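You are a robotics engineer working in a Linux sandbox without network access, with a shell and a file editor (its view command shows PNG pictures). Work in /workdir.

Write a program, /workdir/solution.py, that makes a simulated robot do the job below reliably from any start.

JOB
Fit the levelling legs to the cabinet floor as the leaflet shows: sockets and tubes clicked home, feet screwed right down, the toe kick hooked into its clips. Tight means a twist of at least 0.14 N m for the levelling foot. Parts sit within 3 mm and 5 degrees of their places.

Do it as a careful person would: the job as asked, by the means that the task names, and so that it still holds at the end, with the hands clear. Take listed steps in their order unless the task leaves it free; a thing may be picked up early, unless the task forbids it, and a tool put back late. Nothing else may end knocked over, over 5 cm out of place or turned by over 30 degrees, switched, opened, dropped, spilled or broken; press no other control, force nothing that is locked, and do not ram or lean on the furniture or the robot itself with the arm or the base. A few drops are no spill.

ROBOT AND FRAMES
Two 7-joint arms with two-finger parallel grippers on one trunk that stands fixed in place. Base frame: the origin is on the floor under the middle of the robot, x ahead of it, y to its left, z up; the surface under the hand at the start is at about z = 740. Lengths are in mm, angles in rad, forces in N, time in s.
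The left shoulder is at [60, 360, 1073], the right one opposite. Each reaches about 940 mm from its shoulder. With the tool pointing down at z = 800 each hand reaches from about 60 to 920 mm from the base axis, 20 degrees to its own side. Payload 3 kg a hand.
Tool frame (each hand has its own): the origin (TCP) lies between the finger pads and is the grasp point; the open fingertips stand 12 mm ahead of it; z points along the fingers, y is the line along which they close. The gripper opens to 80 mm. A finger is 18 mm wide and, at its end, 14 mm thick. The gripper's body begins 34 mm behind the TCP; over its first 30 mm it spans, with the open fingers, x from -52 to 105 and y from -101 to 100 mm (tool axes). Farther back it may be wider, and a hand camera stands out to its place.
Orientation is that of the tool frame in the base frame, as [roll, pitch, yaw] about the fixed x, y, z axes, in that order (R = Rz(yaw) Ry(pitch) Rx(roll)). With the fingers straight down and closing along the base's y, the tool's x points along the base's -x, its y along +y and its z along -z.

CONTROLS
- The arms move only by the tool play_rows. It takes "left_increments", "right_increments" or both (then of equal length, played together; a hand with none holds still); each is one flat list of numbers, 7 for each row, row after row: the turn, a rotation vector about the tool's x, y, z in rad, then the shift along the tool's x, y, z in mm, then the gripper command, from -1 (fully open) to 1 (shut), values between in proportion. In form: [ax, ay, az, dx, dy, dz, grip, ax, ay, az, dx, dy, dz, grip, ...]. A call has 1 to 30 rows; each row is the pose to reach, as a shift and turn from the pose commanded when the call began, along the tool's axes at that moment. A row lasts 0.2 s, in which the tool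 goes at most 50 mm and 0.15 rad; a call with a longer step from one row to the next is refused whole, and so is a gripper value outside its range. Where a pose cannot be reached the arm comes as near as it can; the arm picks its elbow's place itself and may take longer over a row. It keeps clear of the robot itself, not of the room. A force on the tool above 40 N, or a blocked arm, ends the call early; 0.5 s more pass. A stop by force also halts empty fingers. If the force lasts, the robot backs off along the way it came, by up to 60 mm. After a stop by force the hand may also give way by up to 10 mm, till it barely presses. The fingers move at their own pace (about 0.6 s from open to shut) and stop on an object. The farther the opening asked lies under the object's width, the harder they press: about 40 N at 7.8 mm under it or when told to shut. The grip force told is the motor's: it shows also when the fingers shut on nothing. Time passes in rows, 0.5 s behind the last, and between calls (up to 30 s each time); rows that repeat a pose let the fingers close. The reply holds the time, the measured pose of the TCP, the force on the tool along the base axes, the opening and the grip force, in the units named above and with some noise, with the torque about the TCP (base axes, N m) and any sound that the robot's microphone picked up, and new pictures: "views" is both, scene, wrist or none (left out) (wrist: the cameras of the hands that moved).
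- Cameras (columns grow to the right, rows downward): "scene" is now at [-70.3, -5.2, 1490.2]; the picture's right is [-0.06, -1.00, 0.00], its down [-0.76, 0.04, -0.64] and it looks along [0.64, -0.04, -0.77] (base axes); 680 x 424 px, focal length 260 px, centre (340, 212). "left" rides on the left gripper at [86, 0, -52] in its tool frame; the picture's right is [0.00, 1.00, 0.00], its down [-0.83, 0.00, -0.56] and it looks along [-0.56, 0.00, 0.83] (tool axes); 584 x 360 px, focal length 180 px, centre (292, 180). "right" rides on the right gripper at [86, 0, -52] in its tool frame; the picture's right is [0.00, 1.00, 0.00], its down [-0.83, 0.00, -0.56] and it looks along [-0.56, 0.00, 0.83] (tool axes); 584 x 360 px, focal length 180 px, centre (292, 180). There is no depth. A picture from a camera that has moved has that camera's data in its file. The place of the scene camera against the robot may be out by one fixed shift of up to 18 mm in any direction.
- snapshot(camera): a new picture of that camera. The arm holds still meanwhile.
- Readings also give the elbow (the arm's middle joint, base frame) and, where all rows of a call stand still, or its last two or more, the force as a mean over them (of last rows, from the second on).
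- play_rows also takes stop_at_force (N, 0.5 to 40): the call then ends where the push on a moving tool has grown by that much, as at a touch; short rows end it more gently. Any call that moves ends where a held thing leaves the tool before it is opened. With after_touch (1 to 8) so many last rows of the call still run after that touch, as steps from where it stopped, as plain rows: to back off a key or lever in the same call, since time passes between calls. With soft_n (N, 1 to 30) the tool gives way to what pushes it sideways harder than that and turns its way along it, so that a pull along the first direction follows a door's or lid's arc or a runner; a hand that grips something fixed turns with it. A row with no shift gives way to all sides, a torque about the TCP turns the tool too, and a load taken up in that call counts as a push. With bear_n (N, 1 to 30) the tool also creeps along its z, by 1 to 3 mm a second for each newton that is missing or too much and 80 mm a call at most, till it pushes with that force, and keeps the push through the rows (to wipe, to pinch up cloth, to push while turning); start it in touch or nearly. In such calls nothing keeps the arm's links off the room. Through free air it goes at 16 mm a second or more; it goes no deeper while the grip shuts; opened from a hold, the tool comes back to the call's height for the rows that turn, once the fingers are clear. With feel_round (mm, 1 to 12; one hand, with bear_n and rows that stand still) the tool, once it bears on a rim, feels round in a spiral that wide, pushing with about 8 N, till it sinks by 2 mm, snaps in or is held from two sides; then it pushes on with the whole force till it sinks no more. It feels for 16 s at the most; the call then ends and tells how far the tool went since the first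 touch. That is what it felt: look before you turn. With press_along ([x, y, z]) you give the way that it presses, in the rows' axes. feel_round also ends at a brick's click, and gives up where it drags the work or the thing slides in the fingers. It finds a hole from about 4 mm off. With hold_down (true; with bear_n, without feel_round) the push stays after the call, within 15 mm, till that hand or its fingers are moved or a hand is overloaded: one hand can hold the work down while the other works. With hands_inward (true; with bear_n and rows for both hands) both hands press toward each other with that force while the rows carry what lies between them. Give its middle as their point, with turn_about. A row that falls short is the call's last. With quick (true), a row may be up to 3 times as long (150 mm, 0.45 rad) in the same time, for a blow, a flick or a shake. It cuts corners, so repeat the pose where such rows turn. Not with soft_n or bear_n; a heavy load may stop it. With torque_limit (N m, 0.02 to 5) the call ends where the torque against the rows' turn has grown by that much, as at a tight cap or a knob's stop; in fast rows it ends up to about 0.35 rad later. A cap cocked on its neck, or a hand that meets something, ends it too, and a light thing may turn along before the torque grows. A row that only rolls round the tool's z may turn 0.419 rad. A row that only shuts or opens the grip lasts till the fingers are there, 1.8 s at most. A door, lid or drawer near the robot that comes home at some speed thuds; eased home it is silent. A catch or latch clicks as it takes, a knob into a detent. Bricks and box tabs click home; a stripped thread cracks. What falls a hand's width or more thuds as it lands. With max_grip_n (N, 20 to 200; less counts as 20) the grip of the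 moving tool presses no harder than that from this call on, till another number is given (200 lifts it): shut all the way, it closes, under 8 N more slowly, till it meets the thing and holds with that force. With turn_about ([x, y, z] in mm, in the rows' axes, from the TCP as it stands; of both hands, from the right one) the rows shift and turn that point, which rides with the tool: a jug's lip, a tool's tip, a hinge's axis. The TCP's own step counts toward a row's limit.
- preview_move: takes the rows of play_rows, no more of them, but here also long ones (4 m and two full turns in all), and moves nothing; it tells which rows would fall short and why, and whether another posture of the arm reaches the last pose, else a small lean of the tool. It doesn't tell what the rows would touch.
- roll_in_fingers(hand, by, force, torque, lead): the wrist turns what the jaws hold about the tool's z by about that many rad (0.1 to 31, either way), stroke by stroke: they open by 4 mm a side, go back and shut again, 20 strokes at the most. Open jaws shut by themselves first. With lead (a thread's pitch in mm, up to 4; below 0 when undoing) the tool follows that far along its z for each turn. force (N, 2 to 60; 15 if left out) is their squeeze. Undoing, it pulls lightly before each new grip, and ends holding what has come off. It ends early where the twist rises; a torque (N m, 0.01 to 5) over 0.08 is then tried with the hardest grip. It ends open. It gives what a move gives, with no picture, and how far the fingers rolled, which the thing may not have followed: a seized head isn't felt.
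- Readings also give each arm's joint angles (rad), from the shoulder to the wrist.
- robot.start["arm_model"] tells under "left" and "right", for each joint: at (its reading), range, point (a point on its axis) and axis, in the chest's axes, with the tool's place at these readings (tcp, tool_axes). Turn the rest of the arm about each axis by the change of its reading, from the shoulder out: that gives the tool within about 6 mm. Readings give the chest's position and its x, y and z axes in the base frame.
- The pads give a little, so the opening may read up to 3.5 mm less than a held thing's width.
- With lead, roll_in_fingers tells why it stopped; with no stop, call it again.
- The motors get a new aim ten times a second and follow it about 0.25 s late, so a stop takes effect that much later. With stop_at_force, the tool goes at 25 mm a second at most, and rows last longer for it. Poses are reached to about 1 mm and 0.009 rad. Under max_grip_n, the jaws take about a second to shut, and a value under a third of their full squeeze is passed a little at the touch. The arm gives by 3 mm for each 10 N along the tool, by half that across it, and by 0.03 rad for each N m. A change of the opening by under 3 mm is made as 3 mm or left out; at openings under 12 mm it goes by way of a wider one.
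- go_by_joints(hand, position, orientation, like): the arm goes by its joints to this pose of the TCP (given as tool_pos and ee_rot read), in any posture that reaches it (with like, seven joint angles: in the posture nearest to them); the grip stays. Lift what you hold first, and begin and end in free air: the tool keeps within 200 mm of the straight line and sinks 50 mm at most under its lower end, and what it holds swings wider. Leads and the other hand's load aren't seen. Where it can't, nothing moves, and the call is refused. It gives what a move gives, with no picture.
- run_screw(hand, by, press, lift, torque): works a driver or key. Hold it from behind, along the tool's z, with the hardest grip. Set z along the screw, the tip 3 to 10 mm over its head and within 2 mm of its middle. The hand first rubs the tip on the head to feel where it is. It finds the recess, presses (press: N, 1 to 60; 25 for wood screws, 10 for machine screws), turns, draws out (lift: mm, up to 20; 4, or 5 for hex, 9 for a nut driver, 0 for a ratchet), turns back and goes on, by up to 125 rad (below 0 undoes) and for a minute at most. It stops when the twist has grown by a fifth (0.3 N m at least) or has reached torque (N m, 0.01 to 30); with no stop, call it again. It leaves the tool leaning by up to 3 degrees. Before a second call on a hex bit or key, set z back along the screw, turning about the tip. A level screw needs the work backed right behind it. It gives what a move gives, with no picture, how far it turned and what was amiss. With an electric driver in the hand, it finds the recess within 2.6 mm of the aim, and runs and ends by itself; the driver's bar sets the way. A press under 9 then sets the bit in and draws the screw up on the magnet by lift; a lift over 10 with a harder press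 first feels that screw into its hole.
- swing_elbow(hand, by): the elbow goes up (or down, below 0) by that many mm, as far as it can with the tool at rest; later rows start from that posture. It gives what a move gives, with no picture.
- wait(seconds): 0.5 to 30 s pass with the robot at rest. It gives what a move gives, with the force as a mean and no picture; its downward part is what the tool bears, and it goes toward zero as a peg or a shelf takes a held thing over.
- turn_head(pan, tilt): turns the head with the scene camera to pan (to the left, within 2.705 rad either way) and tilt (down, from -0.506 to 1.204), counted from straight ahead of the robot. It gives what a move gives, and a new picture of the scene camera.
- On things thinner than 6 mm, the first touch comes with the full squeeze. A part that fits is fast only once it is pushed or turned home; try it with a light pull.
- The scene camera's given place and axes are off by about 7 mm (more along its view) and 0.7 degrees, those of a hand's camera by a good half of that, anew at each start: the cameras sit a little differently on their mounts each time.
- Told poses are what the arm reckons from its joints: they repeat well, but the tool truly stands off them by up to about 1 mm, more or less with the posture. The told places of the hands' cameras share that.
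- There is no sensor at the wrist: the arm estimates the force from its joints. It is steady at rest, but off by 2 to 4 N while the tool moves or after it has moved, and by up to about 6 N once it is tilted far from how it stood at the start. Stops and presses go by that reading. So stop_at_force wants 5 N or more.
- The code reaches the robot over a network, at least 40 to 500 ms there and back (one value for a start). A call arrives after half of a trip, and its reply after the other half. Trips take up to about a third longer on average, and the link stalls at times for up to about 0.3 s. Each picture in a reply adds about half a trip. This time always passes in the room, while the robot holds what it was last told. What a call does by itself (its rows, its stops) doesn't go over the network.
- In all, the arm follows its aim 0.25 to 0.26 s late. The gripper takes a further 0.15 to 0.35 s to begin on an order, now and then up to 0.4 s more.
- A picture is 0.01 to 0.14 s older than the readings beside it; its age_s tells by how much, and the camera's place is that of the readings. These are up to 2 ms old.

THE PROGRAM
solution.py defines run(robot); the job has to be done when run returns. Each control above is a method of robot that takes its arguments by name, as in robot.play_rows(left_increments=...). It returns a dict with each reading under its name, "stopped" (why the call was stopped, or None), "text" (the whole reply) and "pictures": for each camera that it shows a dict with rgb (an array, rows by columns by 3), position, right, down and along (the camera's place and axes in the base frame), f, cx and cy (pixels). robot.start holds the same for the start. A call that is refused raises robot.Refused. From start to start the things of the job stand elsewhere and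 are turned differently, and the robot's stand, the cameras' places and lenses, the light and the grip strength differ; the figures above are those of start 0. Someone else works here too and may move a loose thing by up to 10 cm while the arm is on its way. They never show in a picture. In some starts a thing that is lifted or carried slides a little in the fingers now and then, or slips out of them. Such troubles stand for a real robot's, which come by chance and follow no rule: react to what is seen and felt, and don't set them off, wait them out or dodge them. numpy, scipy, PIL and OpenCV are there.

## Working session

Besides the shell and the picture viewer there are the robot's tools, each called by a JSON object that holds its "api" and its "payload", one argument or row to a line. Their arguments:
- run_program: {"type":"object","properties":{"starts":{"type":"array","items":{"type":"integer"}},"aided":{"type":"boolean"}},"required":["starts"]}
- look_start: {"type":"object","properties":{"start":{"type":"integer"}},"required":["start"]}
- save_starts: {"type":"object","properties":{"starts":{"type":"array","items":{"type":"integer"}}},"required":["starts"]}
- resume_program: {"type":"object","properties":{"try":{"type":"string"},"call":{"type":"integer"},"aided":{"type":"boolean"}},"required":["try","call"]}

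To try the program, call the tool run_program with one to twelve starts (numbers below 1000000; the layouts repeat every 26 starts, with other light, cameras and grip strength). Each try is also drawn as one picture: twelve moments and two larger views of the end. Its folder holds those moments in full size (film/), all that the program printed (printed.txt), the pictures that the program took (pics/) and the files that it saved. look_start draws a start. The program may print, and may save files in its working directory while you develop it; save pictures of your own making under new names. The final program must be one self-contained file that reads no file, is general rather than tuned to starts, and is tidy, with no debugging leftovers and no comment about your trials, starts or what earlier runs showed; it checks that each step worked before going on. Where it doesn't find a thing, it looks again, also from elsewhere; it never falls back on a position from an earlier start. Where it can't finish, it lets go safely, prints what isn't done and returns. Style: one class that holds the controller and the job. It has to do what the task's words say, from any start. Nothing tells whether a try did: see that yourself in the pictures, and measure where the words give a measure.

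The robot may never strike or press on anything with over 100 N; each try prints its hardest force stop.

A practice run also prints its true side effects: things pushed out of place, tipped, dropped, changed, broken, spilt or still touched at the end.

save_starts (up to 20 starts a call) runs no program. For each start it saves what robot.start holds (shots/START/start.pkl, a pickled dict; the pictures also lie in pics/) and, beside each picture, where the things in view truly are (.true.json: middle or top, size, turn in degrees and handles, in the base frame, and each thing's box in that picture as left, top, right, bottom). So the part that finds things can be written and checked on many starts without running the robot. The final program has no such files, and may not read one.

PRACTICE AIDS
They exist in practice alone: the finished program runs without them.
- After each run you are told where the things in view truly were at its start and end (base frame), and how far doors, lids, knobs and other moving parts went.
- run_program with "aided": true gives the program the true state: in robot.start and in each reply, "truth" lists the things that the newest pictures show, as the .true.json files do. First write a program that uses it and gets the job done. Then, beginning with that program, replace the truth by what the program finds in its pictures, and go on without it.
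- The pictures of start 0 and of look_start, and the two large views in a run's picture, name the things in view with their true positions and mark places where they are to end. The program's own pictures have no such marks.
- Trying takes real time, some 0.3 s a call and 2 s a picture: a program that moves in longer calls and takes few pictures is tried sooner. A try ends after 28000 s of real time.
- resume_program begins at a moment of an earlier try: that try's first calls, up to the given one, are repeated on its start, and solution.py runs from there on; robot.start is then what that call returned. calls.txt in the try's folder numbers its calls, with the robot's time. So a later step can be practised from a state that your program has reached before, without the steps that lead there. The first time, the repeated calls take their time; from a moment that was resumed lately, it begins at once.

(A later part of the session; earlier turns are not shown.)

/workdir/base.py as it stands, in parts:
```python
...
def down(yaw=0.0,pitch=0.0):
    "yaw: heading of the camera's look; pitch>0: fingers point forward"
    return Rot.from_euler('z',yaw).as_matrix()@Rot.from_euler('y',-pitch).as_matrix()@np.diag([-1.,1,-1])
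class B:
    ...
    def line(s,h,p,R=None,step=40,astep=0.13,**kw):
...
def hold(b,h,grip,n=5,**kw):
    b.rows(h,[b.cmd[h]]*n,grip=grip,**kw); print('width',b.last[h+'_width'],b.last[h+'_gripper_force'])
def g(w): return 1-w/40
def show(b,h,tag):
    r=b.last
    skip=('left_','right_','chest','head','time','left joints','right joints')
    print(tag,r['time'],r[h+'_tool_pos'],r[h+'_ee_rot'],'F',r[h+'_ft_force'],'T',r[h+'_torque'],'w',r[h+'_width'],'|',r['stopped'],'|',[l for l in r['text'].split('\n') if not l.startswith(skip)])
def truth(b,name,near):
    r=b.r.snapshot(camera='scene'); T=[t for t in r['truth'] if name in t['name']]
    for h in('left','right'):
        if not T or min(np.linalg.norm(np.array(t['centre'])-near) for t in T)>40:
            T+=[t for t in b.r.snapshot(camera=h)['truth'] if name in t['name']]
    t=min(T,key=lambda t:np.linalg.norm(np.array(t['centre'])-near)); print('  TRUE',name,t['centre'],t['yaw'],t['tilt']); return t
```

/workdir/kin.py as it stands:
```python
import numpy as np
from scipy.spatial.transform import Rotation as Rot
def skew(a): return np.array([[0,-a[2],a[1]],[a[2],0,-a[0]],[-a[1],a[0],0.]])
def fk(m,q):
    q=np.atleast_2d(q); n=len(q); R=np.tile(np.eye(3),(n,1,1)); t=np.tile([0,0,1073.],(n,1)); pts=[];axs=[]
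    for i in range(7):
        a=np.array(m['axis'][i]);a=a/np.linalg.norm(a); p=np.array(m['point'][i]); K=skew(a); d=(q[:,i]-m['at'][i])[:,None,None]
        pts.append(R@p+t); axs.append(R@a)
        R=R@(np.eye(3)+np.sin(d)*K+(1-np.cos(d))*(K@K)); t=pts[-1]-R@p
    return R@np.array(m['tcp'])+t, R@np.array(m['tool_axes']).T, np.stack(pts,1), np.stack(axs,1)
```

```bash
cd /workdir; grep -A3 'short 13.87' runs/006_start6/printed.txt | cut -c1-100; sed -n 17,26p runs/006_start6/calls.txt; cat > e7.py <<'E'
def run(robot):
    b=B(robot); L='left'; R='right'; H=np.array([570.5,90,0])
    def raw(rows,tag,grip,**kw):
        b.last=robot.play_rows(left_increments=[x for dz in rows for x in (0,0,0,0,0,dz,grip)],views='none',**kw); show(b,L,tag)
    def w(tag): b.last=robot.wait(seconds=1); show(b,L,tag)
    b.line(R,[450,-400,1000],down(0,0))
    b.line(L,[641,246,900],down(0,0),grip=g(65))
    b.line(L,[641,246,780]); hold(b,L,1)
    b.line(L,[641,246,850]); b.line(L,H+[2.0,0,850]); b.line(L,H+[2.0,0,797])
    raw([0]*12,'bear8',1,bear_n=8); truth(b,'socket',H+[0,0,766]);w('wait')
    raw([0]*8,'feel',1,bear_n=10,feel_round=4); w('wait')
    raw([0]*12,'bear30',1,bear_n=30); w('wait'); w('wait')
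    raw([0]*3,'still',1)
    raw([-4,-4,-4],'up4',1)
    raw([-4,-4,-4],'up4',1)
    raw([-4,-4,-4],'up4',1)
    for i in range(7): raw([-2,-2,-2],'up2',1)
    truth(b,'socket',H+[0,0,766])
    raw([0]*12,'bear30',1,bear_n=30)
    raw([0]*5,'open',g(65)); w('wait')
    raw([-20,-20,-20],'up20',g(65)); w('wait')
E
cat base.py kin.py e7.py > solution.py
```

```text
short 13.87299535068047 time: 44.8
left_tool_pos: [571.7, -9.8, 865.4]
left_ee_rot: [-3.138, 0.0, 3.14]
left_ft_force: [-0.2, 0.0, -2.3]
17 23.7 s snapshot
18 26.3 s play_rows
19 27.8 s play_rows
20 30.1 s play_rows
21 31.5 s play_rows
22 33.3 s play_rows
23 34.8 s play_rows
24 39.7 s play_rows
25 40.0 s snapshot
26 43.3 s play_rows
```

{"api": "run_program", "payload": {
  "starts": [0],
  "aided": true
}}

```text
start 0: the program ran to its end; ended at 53 s after 32 calls; force stops 0; side effects: none; picture: runs/009_start0/film.png
truly, at the start (base frame, mm): toe kick clip middle [487.0, -234.0, 749.0], turned -31.0 degrees; toe kick clip middle [547.0, -347.0, 749.0], turned 72.0 degrees; toe kick board middle [615.0, -430.0, 791.0], turned 0.0 degrees; leg socket middle [610.0, 414.0, 760.0], turned -52.0 degrees; leg tube middle [571.0, 297.0, 755.0], turned 104.0 degrees; levelling foot middle [588.0, -268.0, 757.0], turned -154.0 degrees; leg socket middle [641.0, 246.0, 766.0], turned -90.0 degrees; leg tube middle [424.0, 276.0, 755.0], turned 9.0 degrees; levelling foot middle [792.0, -161.0, 760.0], turned -77.0 degrees; leg socket middle [752.0, 411.0, 760.0], turned 44.0 degrees; leg tube middle [555.0, 221.0, 755.0], turned 172.0 degrees; levelling foot middle [770.0, -245.0, 762.0], turned -123.0 degrees; leg socket middle [780.0, 258.0, 761.0], turned -2.0 degrees; leg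 tube middle [487.0, 426.0, 755.0], turned -64.0 degrees; levelling foot middle [780.0, -373.0, 757.0], turned 103.0 degrees; cabinet floor panel middle [610.0, -10.0, 749.0], turned -90.0 degrees
truly, at the end (base frame, mm): toe kick clip middle [487.0, -234.0, 749.0], turned -31.0 degrees; toe kick clip middle [547.0, -347.0, 749.0], turned 72.0 degrees; toe kick board middle [615.0, -430.0, 791.0], turned 0.0 degrees; leg socket middle [610.0, 414.0, 760.0], turned -52.0 degrees; leg tube middle [571.0, 297.0, 755.0], turned 104.0 degrees; levelling foot middle [588.0, -268.0, 757.0], turned -154.0 degrees; leg socket middle [571.0, 90.0, 766.0], turned -90.0 degrees; leg tube middle [424.0, 276.0, 755.0], turned 9.0 degrees; levelling foot middle [792.0, -161.0, 760.0], turned -77.0 degrees; leg socket middle [752.0, 411.0, 760.0], turned 44.0 degrees; leg tube middle [555.0, 221.0, 755.0], turned 172.0 degrees; levelling foot middle [770.0, -245.0, 762.0], turned -123.0 degrees; leg socket middle [780.0, 258.0, 761.0], turned -2.0 degrees; leg tube middle [487.0, 426.0, 755.0], turned -64.0 degrees; levelling foot middle [780.0, -373.0, 757.0], turned 103.0 degrees; cabinet floor panel middle [611.0, -10.0, 749.0], turned -90.0 degrees
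 [-2.4, 0.9, -11.6]', 'stopped in row 8 (left hand): it sank and bears again, or is held from two sides; the commanded pose is now the measured one']
wait 21.3 [570.5, 90.2, 780.5] [-3.14, -0.005, 3.141] F [-0.4, 2.0, 2.7] T [-0.15, -0.08, -0.02] w 41.5 | None | []
bear30 24.4 [570.3, 90.3, 779.1] [-3.139, 0.002, -3.142] F [-10.8, 7.9, 30.8] T [-0.07, 0.1, -0.01] w 41.5 | None | ['heard: snap']
wait 26.0 [570.4, 90.3, 779.1] [-3.139, 0.002, -3.142] F [-14.3, 9.9, 33.9] T [-0.06, -0.18, -0.03] w 41.5 | None | []
wait 27.6 [570.4, 90.3, 779.0] [-3.139, 0.002, 3.14] F [-11.1, 8.3, 31.2] T [-0.07, 0.0, 0.02] w 41.5 | None | []
still 28.9 [570.4, 90.3, 779.0] [-3.139, 0.002, -3.142] F [-13.8, 9.4, 33.3] T [-0.04, -0.05, -0.05] w 41.5 | None | []
up4 30.1 [570.4, 90.3, 779.0] [-3.139, 0.002, -3.142] F [-7.2, 6.0, 21.1] T [-0.1, 0.03, -0.02] w 41.5 | None | []
up4 31.4 [570.5, 90.3, 779.0] [-3.139, 0.0, -3.142] F [-4.0, 3.9, 12.6] T [-0.14, -0.06, -0.01] w 41.5 | None | []
up4 32.6 [570.5, 90.3, 779.0] [-3.14, -0.002, 3.142] F [-1.7, 2.7, 5.1] T [-0.18, -0.16, -0.01] w 41.5 | None | []
up2 33.8 [570.5, 90.3, 779.0] [-3.14, -0.002, 3.142] F [-0.2, 1.8, -0.6] T [-0.16, -0.18, -0.03] w 41.5 | None | []
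up2 35.1 [570.2, 90.5, 780.1] [3.14, -0.003, 3.142] F [0.0, 1.5, -4.8] T [-0.02, -0.14, -0.04] w 41.5 | None | []
up2 36.3 [570.1, 90.3, 781.6] [3.135, -0.004, 3.14] F [-0.6, 1.9, -5.8] T [0.11, -0.17, -0.05] w 41.5 | None | []
up2 37.6 [570.0, 90.9, 783.7] [3.13, -0.007, 3.14] F [0.7, 1.6, -7.0] T [0.27, 0.03, -0.02] w 41.5 | None | []
up2 38.8 [570.4, 90.7, 785.8] [3.126, -0.009, 3.14] F [-0.9, 0.8, -7.5] T [0.41, 0.09, -0.03] w 41.5 | None | []
up2 40.1 [570.3, 90.4, 787.7] [3.122, -0.01, -3.141] F [0.9, 1.8, -8.8] T [0.53, 0.28, 0.01] w 41.5 | None | []
up2 41.3 [570.4, 90.8, 790.0] [3.124, -0.011, 3.14] F [1.6, 0.0, -9.1] T [0.71, 0.4, -0.07] w 41.5 | None | []
  TRUE socket [570.0, 91.0, 777.0] -90.0 2
bear30 44.6 [571.0, 89.8, 779.0] [-3.135, 0.004, -3.142] F [-12.1, 10.6, 32.4] T [0.06, 0.25, -0.03] w 41.5 | None | []
open 47.9 [571.8, 90.2, 779.1] [-3.135, 0.006, 3.14] F [1.6, 0.5, 1.5] T [0.01, 0.17, 0.02] w 64.6 | None | []
wait 49.6 [571.8, 90.2, 779.0] [-3.135, 0.006, 3.14] F [1.7, 0.5, 1.5] T [0.01, 0.17, 0.02] w 64.6 | None | []
up20 50.8 [570.4, 90.5, 785.8] [-3.135, -0.004, 3.14] F [2.7, -0.4, 0.9] T [0.18, 0.32, -0.05] w 64.6 | None | []
wait 52.5 [570.4, 90.4, 785.9] [-3.135, -0.004, 3.14] F [2.6, -0.5, 0.9] T [0.19, 0.32, -0.05] w 64.6 | None | []
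```

```bash
cd /workdir; head -5 runs/009_start0/printed.txt | cut -c1-600
```

```text
width 41.5 39.6
bear8 14.1 [572.7, 89.5, 792.0] [-3.14, 0.003, 3.141] F [2.8, -0.8, 7.7] T [-0.08, 0.19, 0.04] w 41.5 | None | []
  TRUE socket [573.0, 89.0, 778.0] -90.0 0
wait 15.9 [572.7, 89.5, 792.0] [-3.14, 0.003, 3.141] F [2.8, -0.8, 7.8] T [-0.07, 0.19, 0.04] w 41.5 | None | []
feel 19.7 [570.6, 90.3, 780.5] [-3.14, -0.005, 3.141] F [-0.5, 2.1, 2.9] T [-0.16, -0.06, -0.02] w 41.5 | stopped in row 8 (left hand): it sank and bears again, or is held from two sides; the commanded pose is now the measured one | ['the left tool went since the first touch: [-2.4, 0.9, -11.6]', 'stopped in row 8 (left hand): it sank and bears again, or is held from two sides; the commanded pose is now the measured one']
```

```bash
mkdir -p /workdir/src; cd /workdir/src; cat > a_head.py <<'E'
"""Fit the levelling legs and the toe kick to a cabinet floor, in the order of the leaflet.

The hand cameras are calibrated on the floor panel, the parts are found by fitting their
outlines, and every grasp is planned against a model of the bench. Lengths are in mm.
"""
from types import SimpleNamespace as Record

import cv2
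import numpy as np
from scipy.optimize import least_squares
from scipy.spatial.transform import Rotation

HANDS = ('left', 'right')
SIDE = {'left': 1, 'right': -1}
UP = np.array([0.0, 0.0, 1.0])
FINGERS_DOWN = np.diag([-1.0, 1.0, -1.0])
CAMERA_AT = np.array([86.0, 0.0, -52.0])
CAMERA_LOOKS = np.array([-0.563, 0.0, 0.826])

BENCH_Z = 740.0
PANEL_HALF = np.array([140.0, 150.0])
PANEL_THICKNESS = 18.0
HOLES = np.array([[90.0, -100, 0], [90, 100, 0], [-40, -100, 0], [-40, 100, 0]])
HOLE_RADIUS = 7.2


# ---------------------------------------------------------------------------- geometry

def unit(v):
    v = np.asarray(v, float)
    return v / (np.linalg.norm(v, axis=-1, keepdims=True) + 1e-12)


def turn(axis, angle):
    return Rotation.from_rotvec(np.asarray(axis, float) * angle).as_matrix()


def rotvec(matrix):
    return Rotation.from_matrix(matrix).as_rotvec()


def pose(place=(0, 0, 0), axes=np.eye(3)):
    """A rigid transform as a 4 x 4 matrix."""
    matrix = np.eye(4)
    matrix[:3, :3], matrix[:3, 3] = axes, place
    return matrix


def apply(matrix, points):
    return np.asarray(points, float) @ matrix[:3, :3].T + matrix[:3, 3]


def shifted(matrix, by):
    moved = matrix.copy()
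    moved[..., :3, 3] += by
    return moved


def nudged(matrix, step, about):
    """The pose shifted by step[:3] and turned by step[3:] about a point."""
    spin = turn(step[3:], 1)
    return pose(spin @ (matrix[:3, 3] - about) + about + step[:3], spin @ matrix[:3, :3])


def heading(vector):
    return np.arctan2(vector[1], vector[0])


def tool_axes(yaw, pitch=0.0):
    """Fingers down with the camera looking toward yaw; pitch swings the fingers that way."""
    return turn(UP, yaw) @ turn([0, 1, 0], -pitch) @ FINGERS_DOWN


def circle(radius, z, count=40):
    angle = np.arange(count) * 2 * np.pi / count
    return np.column_stack([radius * np.cos(angle), radius * np.sin(angle), np.full(count, z)])


def grid(*spans):
    return np.stack(np.meshgrid(*spans, indexing='ij'), -1).reshape(-1, len(spans)).astype(float)


# ---------------------------------------------------------------------------- pictures

def project(view, points):
    seen = (points - view.place) @ view.axes
    return seen[..., :2] / np.maximum(seen[..., 2:], 1.0) * view.f + view.centre


def sample(image, pixels, outside=0.0):
    """Bilinear samples of an image at an array of pixel positions."""
    flat = pixels.reshape(-1, 2).astype(np.float32)
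    padded = np.concatenate([flat, np.zeros((-len(flat) % 512 or 512, 2), np.float32)]).reshape(-1, 512, 2)
    values = cv2.remap(image, padded, None, cv2.INTER_LINEAR, borderValue=(outside,) * 3)
    return values.reshape((-1,) + image.shape[2:])[:len(flat)].reshape(pixels.shape[:-1] + image.shape[2:])


def blur(image, sigma):
    return cv2.GaussianBlur(image, (0, 0), sigma)


def from_above(view, image, xs, ys, z, outside=0.0):
    """The picture as a map of the level z: rows run along x, columns along y."""
    return sample(image, project(view, grid(xs, ys, [z])), outside).reshape((len(xs), len(ys)) + image.shape[2:])


def steepest(profiles, offsets):
    """Where each profile (sampled every quarter pixel) rises most, and by how much in a pixel."""
    slope, at = profiles[:, 4:] - profiles[:, :-4], offsets[2:-2]
    peak = slope[:, 4:-4].argmax(1) + 4
    height = slope[np.arange(len(peak)), peak]
    weight = np.clip(slope - 0.6 * height[:, None], 0, None) * (abs(at - at[peak][:, None]) < 1.6)
    return (weight * at).sum(1) / (weight.sum(1) + 1e-9), height


E
cat > c_motion.py <<'E'
class LegFitter:
    """The controller and the job."""

    def __init__(self, robot):
        self.robot = robot
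        self.state = robot.start
        self.arms = robot.start['arm_model']
        self.chest = pose(robot.start['chest position'], np.array(robot.start['chest axes']).T)
        self.aim = {hand: self.measured(hand) for hand in HANDS}
        self.opening = {hand: 80.0 for hand in HANDS}
        self.mount = {hand: np.zeros(6) for hand in HANDS}
        self.white = {hand: np.full(3, 128.0) for hand in HANDS}
        self.panel = {}

    # ------------------------------------------------------------------------ kinematics

    def measured(self, hand):
        axes = Rotation.from_euler('xyz', self.state[hand + '_ee_rot']).as_matrix()
        return pose(self.state[hand + '_tool_pos'], axes)

    def joints(self, hand):
        return np.array(self.state[hand + '_joint angles'], float)

    def forward(self, hand, angles):
        """Tool poses, joint places and joint axes for rows of joint angles."""
        arm = self.arms[hand]
        axes = np.tile(self.chest[:3, :3], (len(angles), 1, 1))
        origin = np.tile(self.chest[:3, 3], (len(angles), 1))
        places, lines = [], []
        for i in range(7):
            point, line = np.array(arm['point'][i]), unit(arm['axis'][i])
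            cross = np.cross(np.eye(3), line)
            change = (angles[:, i] - arm['at'][i])[:, None, None]
            places.append(axes @ point + origin)
            lines.append(axes @ line)
            axes = axes @ (np.eye(3) + np.sin(change) * cross + (1 - np.cos(change)) * (cross @ cross))
            origin = places[-1] - axes @ point
        tools = np.tile(np.eye(4), (len(angles), 1, 1))
        tools[:, :3, :3] = axes @ np.array(arm['tool_axes']).T
        tools[:, :3, 3] = axes @ np.array(arm['tcp']) + origin
        return tools, np.stack(places, 1), np.stack(lines, 1)

    def errors(self, tools, goals):
        spin = rotvec(goals[:, :3, :3] @ tools[:, :3, :3].transpose(0, 2, 1))
        return np.hstack([(goals[:, :3, 3] - tools[:, :3, 3]) / 300, spin])

    def inverse(self, hand, goals, seeds=None):
        """Joint angles for the poses, and the strain of each posture (infinite out of reach).

        Without seeds the posture is an easy one with the elbow up; with seeds it is the
        nearest to them, as the arm itself would take it.
        """
        low, high = np.array(self.arms[hand]['range']).T
        low[3] = 0.52
        angles = self.easy_postures(hand, goals) if seeds is None else seeds.copy()
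        for i in range(36 if seeds is None else 12):
            tools, places, lines = self.forward(hand, angles)
            levers = np.cross(lines, tools[:, None, :3, 3] - places) / 300
            jacobian = np.concatenate([levers, lines], 2).transpose(0, 2, 1)
            drift = np.zeros_like(angles)
            if seeds is None and i < 28:
                drift = np.clip(low + 0.55 - angles, 0, None) - np.clip(angles - high + 0.55, 0, None)
                drift[:, 3] = 0
                drift = 0.5 * drift - 0.08 * angles * [0, 0, 1, 0, 0.5, 0, 0]
            wanted = self.errors(tools, goals)[..., None] - jacobian @ drift[..., None]
            normal = jacobian @ jacobian.transpose(0, 2, 1) + 4e-4 * np.eye(6)
            step = (jacobian.transpose(0, 2, 1) @ np.linalg.solve(normal, wanted))[..., 0] + drift
            step *= np.minimum(1, 0.4 / (abs(step).max(1, keepdims=True) + 1e-9))
            angles = np.clip(angles + step, low + 0.03, high - 0.03)
        missed = np.linalg.norm(self.errors(self.forward(hand, angles)[0], goals), axis=1) > 0.003
        room = np.minimum(angles - low, high - angles)
        strain = (np.clip(0.5 - room, 0, None) ** 2).sum(1) * 12 + 0.25 * angles[:, 2] ** 2 + 0.1 * angles[:, 4] ** 2
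        odd = (abs(angles[:, [0, 2]]).max(1) > 1.7) | (angles[:, 1] < -0.7)
        return angles, np.where(missed | odd, np.inf, strain)

    def easy_postures(self, hand, goals):
        """Elbow-up postures that face the poses, with the last joint turned to suit them."""
        arm = self.arms[hand]
        reach = goals[:, :3, 3] - 200 * goals[:, :3, 2] - apply(self.chest, arm['point'][0])
        angles = np.tile([0.0, 0.45, 0.0, 1.95, 0.0, 0.75, 0.0], (len(goals), 1))
        angles[:, 0] = np.arctan2(reach[:, 1], reach[:, 0]) * np.sign(arm['axis'][0][2])
        tools, _, lines = self.forward(hand, angles)
        left = tools[:, :3, :3].transpose(0, 2, 1) @ goals[:, :3, :3]
        twist = np.arctan2(left[:, 1, 0] - left[:, 0, 1], left[:, 0, 0] + left[:, 1, 1])
        twist *= np.sign((lines[:, 6] * tools[:, :3, 2]).sum(1))
        middle = np.mean(arm['range'][6])
        angles[:, 6] = np.clip((twist - middle + np.pi) % (2 * np.pi) - np.pi + middle, *arm['range'][6])
        return angles

    # ------------------------------------------------------------------------ moving

    def play(self, hand, steps, **options):
        """Play rows: poses relative to the commanded one, in the tool's axes."""
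        grip = 1 - self.opening[hand] / 40
        rows = [float(x) for step in steps for x in (*rotvec(step[:3, :3]), *step[:3, 3], grip)]
        self.state = self.robot.play_rows(**{hand + '_increments': rows}, views='none', **options)
        free = not self.state['stopped'] and 'bear_n' not in options
        self.aim[hand] = self.aim[hand] @ steps[-1] if free else self.measured(hand)
        return not self.state['stopped']

    def glide(self, hand, goal, stride=25.0, **options):
        """Go straight to a pose; false if the move was stopped."""
        way = np.linalg.inv(self.aim[hand]) @ goal
        spin = rotvec(way[:3, :3])
        count = int(np.clip(max(np.linalg.norm(way[:3, 3]) / stride, np.linalg.norm(spin) / 0.1) + 1, 1, 30))
        shares = np.arange(1, count + 1) / count
        return self.play(hand, [pose(way[:3, 3] * s, turn(spin, s)) for s in shares], **options)

    def set_opening(self, hand, width):
        self.opening[hand] = float(width)
        self.play(hand, [np.eye(4)] * 4)

    def settle(self):
        self.state = self.robot.wait(seconds=0.5)

    def swing(self, hand, angles):
        """Go by the joints to a posture; false if that is refused or stopped."""
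        goal = self.forward(hand, angles[None])[0][0]
        euler = Rotation.from_matrix(goal[:3, :3]).as_euler('xyz')
        try:
            self.state = self.robot.go_by_joints(hand=hand, position=goal[:3, 3].tolist(),
                                                 orientation=euler.tolist(), like=angles.tolist())
        except self.robot.Refused:
            return False
        self.aim[hand] = self.measured(hand) if self.state['stopped'] else goal
        return not self.state['stopped']

E
cat > ../d1.py <<'E'
    def go(self,hand,goal):
        q,s=self.inverse(hand,goal[None])
        if not np.isfinite(s[0]): print('unreachable',hand,goal[:3,3]); return False
        ok=self.swing(hand,q[0])
        if not ok: print('swing failed',hand,goal[:3,3],q[0].round(2))
        return ok
    def snap(self,hand,tag):
        self.settle(); r=self.robot.snapshot(camera=hand); p=r['pictures'][hand]
        self.log.append((tag,hand,{k:(v if k!='rgb' else cv2.imencode('.png',v)[1]) for k,v in p.items()},r.get('truth'),self.measured(hand),self.state[hand+'_width']))
        return p
def looking(target,d,yaw,pitch):
    R=tool_axes(yaw,pitch); return pose(np.array(target,float)-R@(CAMERA_AT+d*CAMERA_LOOKS),R)
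def run(robot):
    import pickle
    s=LegFitter(robot); s.log=[]
    c=np.array([t for t in robot.start['truth'] if 'panel' in t['name']][0]['centre'])+[0,0,9]
    for h in HANDS: s.go(h,pose([430,430*SIDE[h],1010],tool_axes(0)))
    for h in HANDS:
        k=SIDE[h]
        s.go(h,pose([500,60*k,1000],tool_axes(0,-0.15))); s.snap(h,'find')
        for yaw,pitch,d in [(0,-0.1,250),(-1.4,-0.35,225),(-1.4,0.05,250),(1.1,-0.35,215),(1.1,0.0,250)]:
            if s.go(h,looking(c+[0,25*k,0],d,yaw*k,pitch)): s.snap(h,'cal')
        for x,y,pitch in [(-80,230,-0.35),(170,200,-0.1),(170,430,-0.1),(-80,470,-0.35)]:
            T=looking([c[0]+x,c[1]+y*k,750],250 if pitch<-.2 else 270,0,pitch)
            if s.go(h,T): s.snap(h,'survey')
        s.go(h,pose([430,430*k,1010],tool_axes(0)))
    pickle.dump(s.log,open('log.pkl','wb'))
E
cd ..; cat src/a_head.py src/c_motion.py d1.py > solution.py; python3 - <<'E'
import pickle,numpy as np,time
from types import SimpleNamespace as N
exec(open('/workdir/solution.py').read())
np.set_printoptions(precision=2,suppress=True)
s=LegFitter(N(start=pickle.load(open('/workdir/shots/0/start.pkl','rb'))))
for c in ([610,90,758],[660,-160,758],[660,-10,758],[610,-110,758]):
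  c=np.array(c,float)
  for h in HANDS:
    k=SIDE[h]
    G=[looking(c+[0,25*k,0],d,yaw*k,pitch) for yaw,pitch,d in [(0,-0.1,250),(-1.4,-0.35,225),(-1.4,0.05,250),(1.1,-0.35,215),(1.1,0.0,250)]]
    G+=[looking([c[0]+x,c[1]+y*k,750],250 if pitch<-.2 else 270,0,pitch) for x,y,pitch in [(-80,230,-0.35),(170,200,-0.1),(170,430,-0.1),(-80,470,-0.35)]]
    t=time.time();q,st=s.inverse(h,np.array(G)); print(c,h,st,round(time.time()-t,2))
print(np.array(G)[:,:3,3]);print(q)
E
```

```text
[610.  90. 758.] left [0.   0.01 0.   0.02 0.   0.   0.   0.   0.  ] 0.02
[610.  90. 758.] right [0.   0.   0.   0.02 0.23 0.   0.   0.   0.  ] 0.02
[ 660. -160.  758.] left [0.    inf 0.   0.01 0.79 0.    inf 0.   0.  ] 0.02
[ 660. -160.  758.] right [0.   0.01 0.   0.02 0.   0.   0.   0.   0.  ] 0.02
[660. -10. 758.] left [0.   0.01 0.   0.02 0.04 0.   0.   0.   0.  ] 0.02
[660. -10. 758.] right [0.   0.01 0.   0.02 0.02 0.   0.   0.   0.  ] 0.02
[ 610. -110.  758.] left [0.   0.   0.   0.02 0.28 0.   0.   0.   0.  ] 0.02
[ 610. -110.  758.] right [0.   0.01 0.   0.02 0.   0.   0.   0.   0.  ] 0.02
[[ 570.95 -135.    917.19]
 [ 611.31 -127.42  897.68]
 [ 599.39 -196.5   909.57]
 [ 614.6  -144.04  887.99]
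 [ 585.17  -86.21  912.5 ]
 [ 531.55 -340.    913.91]
 [ 731.39 -310.    926.76]
 [ 731.39 -540.    926.76]
 [ 531.55 -580.    913.91]]
[[ 0.39  0.28  0.01  2.11  0.05  0.85  0.37]
 [ 0.55  0.48 -0.09  1.85 -0.27  1.05 -0.77]
 [ 0.27  0.26  0.02  2.18  0.06  0.67 -1.16]
 [ 0.17  0.43  0.14  1.99  0.39  0.83  1.11]
 [ 0.53  0.34 -0.05  2.06  0.02  0.75  1.56]
 [ 0.03  0.19  0.    2.21  0.01  1.09  0.03]
 [ 0.07  0.58  0.    1.59  0.01  1.07  0.07]
 [-0.25  0.65 -0.01  1.47 -0.02  1.11 -0.25]
 [-0.36  0.3  -0.04  2.06 -0.14  1.11 -0.32]]
```

```bash
cd /workdir; ls; ls src runs; cat src/a_head.py
```

```text
base.py
cal0.py
d1.py
e1.py
e2.py
e3.py
e4.py
e5.py
e6.py
e7.py
kin.py
lay.py
pics
rect.py
runs
sheet.py
shots
solution.py
src
start0
tmp
runs:
003_start0
004_start0
005_start0
006_start6
007_start6
008_start0
009_start0

src:
a_head.py
c_motion.py
"""Fit the levelling legs and the toe kick to a cabinet floor, in the order of the leaflet.

The hand cameras are calibrated on the floor panel, the parts are found by fitting their
outlines, and every grasp is planned against a model of the bench. Lengths are in mm.
"""
from types import SimpleNamespace as Record

import cv2
import numpy as np
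from scipy.optimize import least_squares
from scipy.spatial.transform import Rotation

HANDS = ('left', 'right')
SIDE = {'left': 1, 'right': -1}
UP = np.array([0.0, 0.0, 1.0])
FINGERS_DOWN = np.diag([-1.0, 1.0, -1.0])
CAMERA_AT = np.array([86.0, 0.0, -52.0])
CAMERA_LOOKS = np.array([-0.563, 0.0, 0.826])

BENCH_Z = 740.0
PANEL_HALF = np.array([140.0, 150.0])
PANEL_THICKNESS = 18.0
HOLES = np.array([[90.0, -100, 0], [90, 100, 0], [-40, -100, 0], [-40, 100, 0]])
HOLE_RADIUS = 7.2


# ---------------------------------------------------------------------------- geometry

def unit(v):
    v = np.asarray(v, float)
    return v / (np.linalg.norm(v, axis=-1, keepdims=True) + 1e-12)


def turn(axis, angle):
    return Rotation.from_rotvec(np.asarray(axis, float) * angle).as_matrix()


def rotvec(matrix):
    return Rotation.from_matrix(matrix).as_rotvec()


def pose(place=(0, 0, 0), axes=np.eye(3)):
    """A rigid transform as a 4 x 4 matrix."""
    matrix = np.eye(4)
    matrix[:3, :3], matrix[:3, 3] = axes, place
    return matrix


def apply(matrix, points):
    return np.asarray(points, float) @ matrix[:3, :3].T + matrix[:3, 3]


def shifted(matrix, by):
    moved = matrix.copy()
    moved[..., :3, 3] += by
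    return moved


def nudged(matrix, step, about):
    """The pose shifted by step[:3] and turned by step[3:] about a point."""
    spin = turn(step[3:], 1)
    return pose(spin @ (matrix[:3, 3] - about) + about + step[:3], spin @ matrix[:3, :3])


def heading(vector):
    return np.arctan2(vector[1], vector[0])


def tool_axes(yaw, pitch=0.0):
    """Fingers down with the camera looking toward yaw; pitch swings the fingers that way."""
    return turn(UP, yaw) @ turn([0, 1, 0], -pitch) @ FINGERS_DOWN


def circle(radius, z, count=40):
    angle = np.arange(count) * 2 * np.pi / count
    return np.column_stack([radius * np.cos(angle), radius * np.sin(angle), np.full(count, z)])


def grid(*spans):
    return np.stack(np.meshgrid(*spans, indexing='ij'), -1).reshape(-1, len(spans)).astype(float)


# ---------------------------------------------------------------------------- pictures

def project(view, points):
    seen = (points - view.place) @ view.axes
    return seen[..., :2] / np.maximum(seen[..., 2:], 1.0) * view.f + view.centre


def sample(image, pixels, outside=0.0):
    """Bilinear samples of an image at an array of pixel positions."""
    flat = pixels.reshape(-1, 2).astype(np.float32)
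    padded = np.concatenate([flat, np.zeros((-len(flat) % 512 or 512, 2), np.float32)]).reshape(-1, 512, 2)
    values = cv2.remap(image, padded, None, cv2.INTER_LINEAR, borderValue=(outside,) * 3)
    return values.reshape((-1,) + image.shape[2:])[:len(flat)].reshape(pixels.shape[:-1] + image.shape[2:])


def blur(image, sigma):
    return cv2.GaussianBlur(image, (0, 0), sigma)


def from_above(view, image, xs, ys, z, outside=0.0):
    """The picture as a map of the level z: rows run along x, columns along y."""
    return sample(image, project(view, grid(xs, ys, [z])), outside).reshape((len(xs), len(ys)) + image.shape[2:])


def steepest(profiles, offsets):
    """Where each profile (sampled every quarter pixel) rises most, and by how much in a pixel."""
    slope, at = profiles[:, 4:] - profiles[:, :-4], offsets[2:-2]
    peak = slope[:, 4:-4].argmax(1) + 4
    height = slope[np.arange(len(peak)), peak]
    weight = np.clip(slope - 0.6 * height[:, None], 0, None) * (abs(at - at[peak][:, None]) < 1.6)
    return (weight * at).sum(1) / (weight.sum(1) + 1e-9), height
```

```bash
cd /workdir; cat src/c_motion.py; echo ------; cat d1.py; echo -----; cat cal0.py
```

```text
class LegFitter:
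    """The controller and the job."""

    def __init__(self, robot):
        self.robot = robot
        self.state = robot.start
        self.arms = robot.start['arm_model']
        self.chest = pose(robot.start['chest position'], np.array(robot.start['chest axes']).T)
        self.aim = {hand: self.measured(hand) for hand in HANDS}
        self.opening = {hand: 80.0 for hand in HANDS}
        self.mount = {hand: np.zeros(6) for hand in HANDS}
        self.white = {hand: np.full(3, 128.0) for hand in HANDS}
        self.panel = {}

    # ------------------------------------------------------------------------ kinematics

    def measured(self, hand):
        axes = Rotation.from_euler('xyz', self.state[hand + '_ee_rot']).as_matrix()
        return pose(self.state[hand + '_tool_pos'], axes)

    def joints(self, hand):
        return np.array(self.state[hand + '_joint angles'], float)

    def forward(self, hand, angles):
        """Tool poses, joint places and joint axes for rows of joint angles."""
        arm = self.arms[hand]
        axes = np.tile(self.chest[:3, :3], (len(angles), 1, 1))
        origin = np.tile(self.chest[:3, 3], (len(angles), 1))
        places, lines = [], []
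        for i in range(7):
            point, line = np.array(arm['point'][i]), unit(arm['axis'][i])
            cross = np.cross(np.eye(3), line)
            change = (angles[:, i] - arm['at'][i])[:, None, None]
            places.append(axes @ point + origin)
            lines.append(axes @ line)
            axes = axes @ (np.eye(3) + np.sin(change) * cross + (1 - np.cos(change)) * (cross @ cross))
            origin = places[-1] - axes @ point
        tools = np.tile(np.eye(4), (len(angles), 1, 1))
        tools[:, :3, :3] = axes @ np.array(arm['tool_axes']).T
        tools[:, :3, 3] = axes @ np.array(arm['tcp']) + origin
        return tools, np.stack(places, 1), np.stack(lines, 1)

    def errors(self, tools, goals):
        spin = rotvec(goals[:, :3, :3] @ tools[:, :3, :3].transpose(0, 2, 1))
        return np.hstack([(goals[:, :3, 3] - tools[:, :3, 3]) / 300, spin])

    def inverse(self, hand, goals, seeds=None):
        """Joint angles for the poses, and the strain of each posture (infinite out of reach).

        Without seeds the posture is an easy one with the elbow up; with seeds it is the
        nearest to them, as the arm itself would take it.
        """
        low, high = np.array(self.arms[hand]['range']).T
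        low[3] = 0.52
        angles = self.easy_postures(hand, goals) if seeds is None else seeds.copy()
        for i in range(36 if seeds is None else 12):
            tools, places, lines = self.forward(hand, angles)
            levers = np.cross(lines, tools[:, None, :3, 3] - places) / 300
            jacobian = np.concatenate([levers, lines], 2).transpose(0, 2, 1)
            drift = np.zeros_like(angles)
            if seeds is None and i < 28:
                drift = np.clip(low + 0.55 - angles, 0, None) - np.clip(angles - high + 0.55, 0, None)
                drift[:, 3] = 0
                drift = 0.5 * drift - 0.08 * angles * [0, 0, 1, 0, 0.5, 0, 0]
            wanted = self.errors(tools, goals)[..., None] - jacobian @ drift[..., None]
            normal = jacobian @ jacobian.transpose(0, 2, 1) + 4e-4 * np.eye(6)
            step = (jacobian.transpose(0, 2, 1) @ np.linalg.solve(normal, wanted))[..., 0] + drift
            step *= np.minimum(1, 0.4 / (abs(step).max(1, keepdims=True) + 1e-9))
            angles = np.clip(angles + step, low + 0.03, high - 0.03)
        missed = np.linalg.norm(self.errors(self.forward(hand, angles)[0], goals), axis=1) > 0.003
        room = np.minimum(angles - low, high - angles)
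        strain = (np.clip(0.5 - room, 0, None) ** 2).sum(1) * 12 + 0.25 * angles[:, 2] ** 2 + 0.1 * angles[:, 4] ** 2
        odd = (abs(angles[:, [0, 2]]).max(1) > 1.7) | (angles[:, 1] < -0.7)
        return angles, np.where(missed | odd, np.inf, strain)

    def easy_postures(self, hand, goals):
        """Elbow-up postures that face the poses, with the last joint turned to suit them."""
        arm = self.arms[hand]
        reach = goals[:, :3, 3] - 200 * goals[:, :3, 2] - apply(self.chest, arm['point'][0])
        angles = np.tile([0.0, 0.45, 0.0, 1.95, 0.0, 0.75, 0.0], (len(goals), 1))
        angles[:, 0] = np.arctan2(reach[:, 1], reach[:, 0]) * np.sign(arm['axis'][0][2])
        tools, _, lines = self.forward(hand, angles)
        left = tools[:, :3, :3].transpose(0, 2, 1) @ goals[:, :3, :3]
        twist = np.arctan2(left[:, 1, 0] - left[:, 0, 1], left[:, 0, 0] + left[:, 1, 1])
        twist *= np.sign((lines[:, 6] * tools[:, :3, 2]).sum(1))
        middle = np.mean(arm['range'][6])
        angles[:, 6] = np.clip((twist - middle + np.pi) % (2 * np.pi) - np.pi + middle, *arm['range'][6])
        return angles

    # ------------------------------------------------------------------------ moving

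    def play(self, hand, steps, **options):
        """Play rows: poses relative to the commanded one, in the tool's axes."""
        grip = 1 - self.opening[hand] / 40
        rows = [float(x) for step in steps for x in (*rotvec(step[:3, :3]), *step[:3, 3], grip)]
        self.state = self.robot.play_rows(**{hand + '_increments': rows}, views='none', **options)
        free = not self.state['stopped'] and 'bear_n' not in options
        self.aim[hand] = self.aim[hand] @ steps[-1] if free else self.measured(hand)
        return not self.state['stopped']

    def glide(self, hand, goal, stride=25.0, **options):
        """Go straight to a pose; false if the move was stopped."""
        way = np.linalg.inv(self.aim[hand]) @ goal
        spin = rotvec(way[:3, :3])
        count = int(np.clip(max(np.linalg.norm(way[:3, 3]) / stride, np.linalg.norm(spin) / 0.1) + 1, 1, 30))
        shares = np.arange(1, count + 1) / count
        return self.play(hand, [pose(way[:3, 3] * s, turn(spin, s)) for s in shares], **options)

    def set_opening(self, hand, width):
        self.opening[hand] = float(width)
        self.play(hand, [np.eye(4)] * 4)

    def settle(self):
        self.state = self.robot.wait(seconds=0.5)

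    def swing(self, hand, angles):
        """Go by the joints to a posture; false if that is refused or stopped."""
        goal = self.forward(hand, angles[None])[0][0]
        euler = Rotation.from_matrix(goal[:3, :3]).as_euler('xyz')
        try:
            self.state = self.robot.go_by_joints(hand=hand, position=goal[:3, 3].tolist(),
                                                 orientation=euler.tolist(), like=angles.tolist())
        except self.robot.Refused:
            return False
        self.aim[hand] = self.measured(hand) if self.state['stopped'] else goal
        return not self.state['stopped']

------
    def go(self,hand,goal):
        q,s=self.inverse(hand,goal[None])
        if not np.isfinite(s[0]): print('unreachable',hand,goal[:3,3]); return False
        ok=self.swing(hand,q[0])
        if not ok: print('swing failed',hand,goal[:3,3],q[0].round(2))
        return ok
    def snap(self,hand,tag):
        self.settle(); r=self.robot.snapshot(camera=hand); p=r['pictures'][hand]
        self.log.append((tag,hand,{k:(v if k!='rgb' else cv2.imencode('.png',v)[1]) for k,v in p.items()},r.get('truth'),self.measured(hand),self.state[hand+'_width']))
        return p
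def looking(target,d,yaw,pitch):
    R=tool_axes(yaw,pitch); return pose(np.array(target,float)-R@(CAMERA_AT+d*CAMERA_LOOKS),R)
def run(robot):
    import pickle
    s=LegFitter(robot); s.log=[]
    c=np.array([t for t in robot.start['truth'] if 'panel' in t['name']][0]['centre'])+[0,0,9]
    for h in HANDS: s.go(h,pose([430,430*SIDE[h],1010],tool_axes(0)))
    for h in HANDS:
        k=SIDE[h]
        s.go(h,pose([500,60*k,1000],tool_axes(0,-0.15))); s.snap(h,'find')
        for yaw,pitch,d in [(0,-0.1,250),(-1.4,-0.35,225),(-1.4,0.05,250),(1.1,-0.35,215),(1.1,0.0,250)]:
            if s.go(h,looking(c+[0,25*k,0],d,yaw*k,pitch)): s.snap(h,'cal')
        for x,y,pitch in [(-80,230,-0.35),(170,200,-0.1),(170,430,-0.1),(-80,470,-0.35)]:
            T=looking([c[0]+x,c[1]+y*k,750],250 if pitch<-.2 else 270,0,pitch)
            if s.go(h,T): s.snap(h,'survey')
        s.go(h,pose([430,430*k,1010],tool_axes(0)))
    pickle.dump(s.log,open('log.pkl','wb'))
-----
import pickle,numpy as np,cv2,sys
from scipy.spatial.transform import Rotation as Rot
from scipy.optimize import least_squares
from scipy.ndimage import map_coordinates
def campose(pic,m):
    R=np.column_stack([pic['right'],pic['down'],pic['along']]); U,_,V=np.linalg.svd(R); R=U@V
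    return pic['position']+R@m[:3], R@Rot.from_rotvec(m[3:6]).as_matrix()
def proj(pic,m,P):
    c,R=campose(pic,m); q=(P-c)@R; xy=q[...,:2]/q[...,2:]
    if len(m)>6: xy=xy*(1+m[6]+m[7]*(xy**2).sum(-1,keepdims=True))
    return xy*pic['f']+[pic['cx']-.5,pic['cy']-.5]
def model(g):
    x,y,z,yaw,hy,x1,x2,hr,L,W=g
    P=[];N=[]
    for cx in (x1,x2):
        for cy in (-hy,hy):
            a=np.linspace(0,2*np.pi,20,endpoint=False); n=np.c_[np.cos(a),np.sin(a),0*a]
            P.append(n*hr+[cx,cy,0]);N.append(-n)
    t=np.linspace(-.95,.95,25)
    for s in(-1,1):
        P.append(np.c_[0*t+s*L,t*W,0*t]);N.append(np.tile([s,0,0],(25,1)))
        P.append(np.c_[t*L,0*t+s*W,0*t]);N.append(np.tile([0,s,0],(25,1)))
    R=Rot.from_euler('z',yaw).as_matrix()
    return np.vstack(P)@R.T+[x,y,z],np.vstack(N)@R.T
def edges(pic,m,P,N,w):
    u=proj(pic,m,P); T=np.cross([0,0,1],N); t=proj(pic,m,P+.1*T)-u; n=np.c_[-t[:,1],t[:,0]]; n/=np.linalg.norm(n,axis=1)[:,None]
    n*=np.sign(((proj(pic,m,P+.1*N)-u)*n).sum(1))[:,None]
    s=np.arange(-w-2,w+2.01,.25); q=u[:,None]+n[:,None]*s[:,None]
    im=cv2.GaussianBlur(pic['rgb'].astype(np.float32),(0,0),.6)
    pr=map_coordinates(im[...,2],[q[...,1],q[...,0]],order=1)
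    g=-(pr[:,4:]-pr[:,:-4]); ss=s[2:-2]
    k=g[:,2:-2].argmax(1)+2; i=np.arange(len(k)); gm=g[i,k]
    wt=np.clip(g-.6*gm[:,None],0,None)*(abs(ss[None]-ss[k][:,None])<1.6)
    off=(wt*ss).sum(1)/(wt.sum(1)+1e-9)
    ok=(gm>8)&(u[:,0]>8)&(u[:,0]<576)&(u[:,1]>8)&(u[:,1]<230)
    return u+n*off[:,None],n,ok
def cal(pics,free=False,g0=None):
    m=np.zeros(8); g=np.array([610,-10,758,0,110,-30,100,6.5,140,150.]) if g0 is None else np.array(g0,float)
    for w in(8,5,3,2,2,2):
        P,N=model(g); E=[edges(p,m,P,N,w) for p in pics]
        idx=list(range(7))+[8,9,10,11]+([7,12,13,14,15] if free else [])
        if not free: idx.remove(6)
        x0=np.r_[m,g]
        def res(x):
            X=x0.copy();X[idx]=x; P,_=model(X[8:])
            return np.concatenate([(((proj(p,X[:8],P)-u)*n).sum(1))[ok] for p,(u,n,ok) in zip(pics,E)])
        r=least_squares(res,x0[idx],loss='cauchy',f_scale=.15*w,x_scale='jac'); x0[idx]=r.x; m=x0[:8]; g=x0[8:]
    k=np.cumsum([0]+[e[2].sum() for e in E])
    return m,g,[round(float(np.median(abs(r.fun[k[i]:k[i+1]]))),2) for i in range(len(E))]
if __name__=='__main__':
    np.set_printoptions(precision=4,suppress=True,linewidth=150)
    log=pickle.load(open('runs/004_start0/log.pkl','rb'))
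    for h in 'RL':
        pics=[e[2] for e in log if e[0].startswith('cal'+h)]
        print(*cal(pics,True),sep='\n')
        print(*cal(pics,False,[610,-10,758,0,110,-30,100,6.5,140,150.]),sep='\n')
    for e in log[:4]:
        st=e[4];R=Rot.from_euler('xyz',st['right_ee_rot']).as_matrix(); p=e[2]
        print((p['position']-st['right_tool_pos'])@R,p['along']@R,p['right']@R,p['f'])
```

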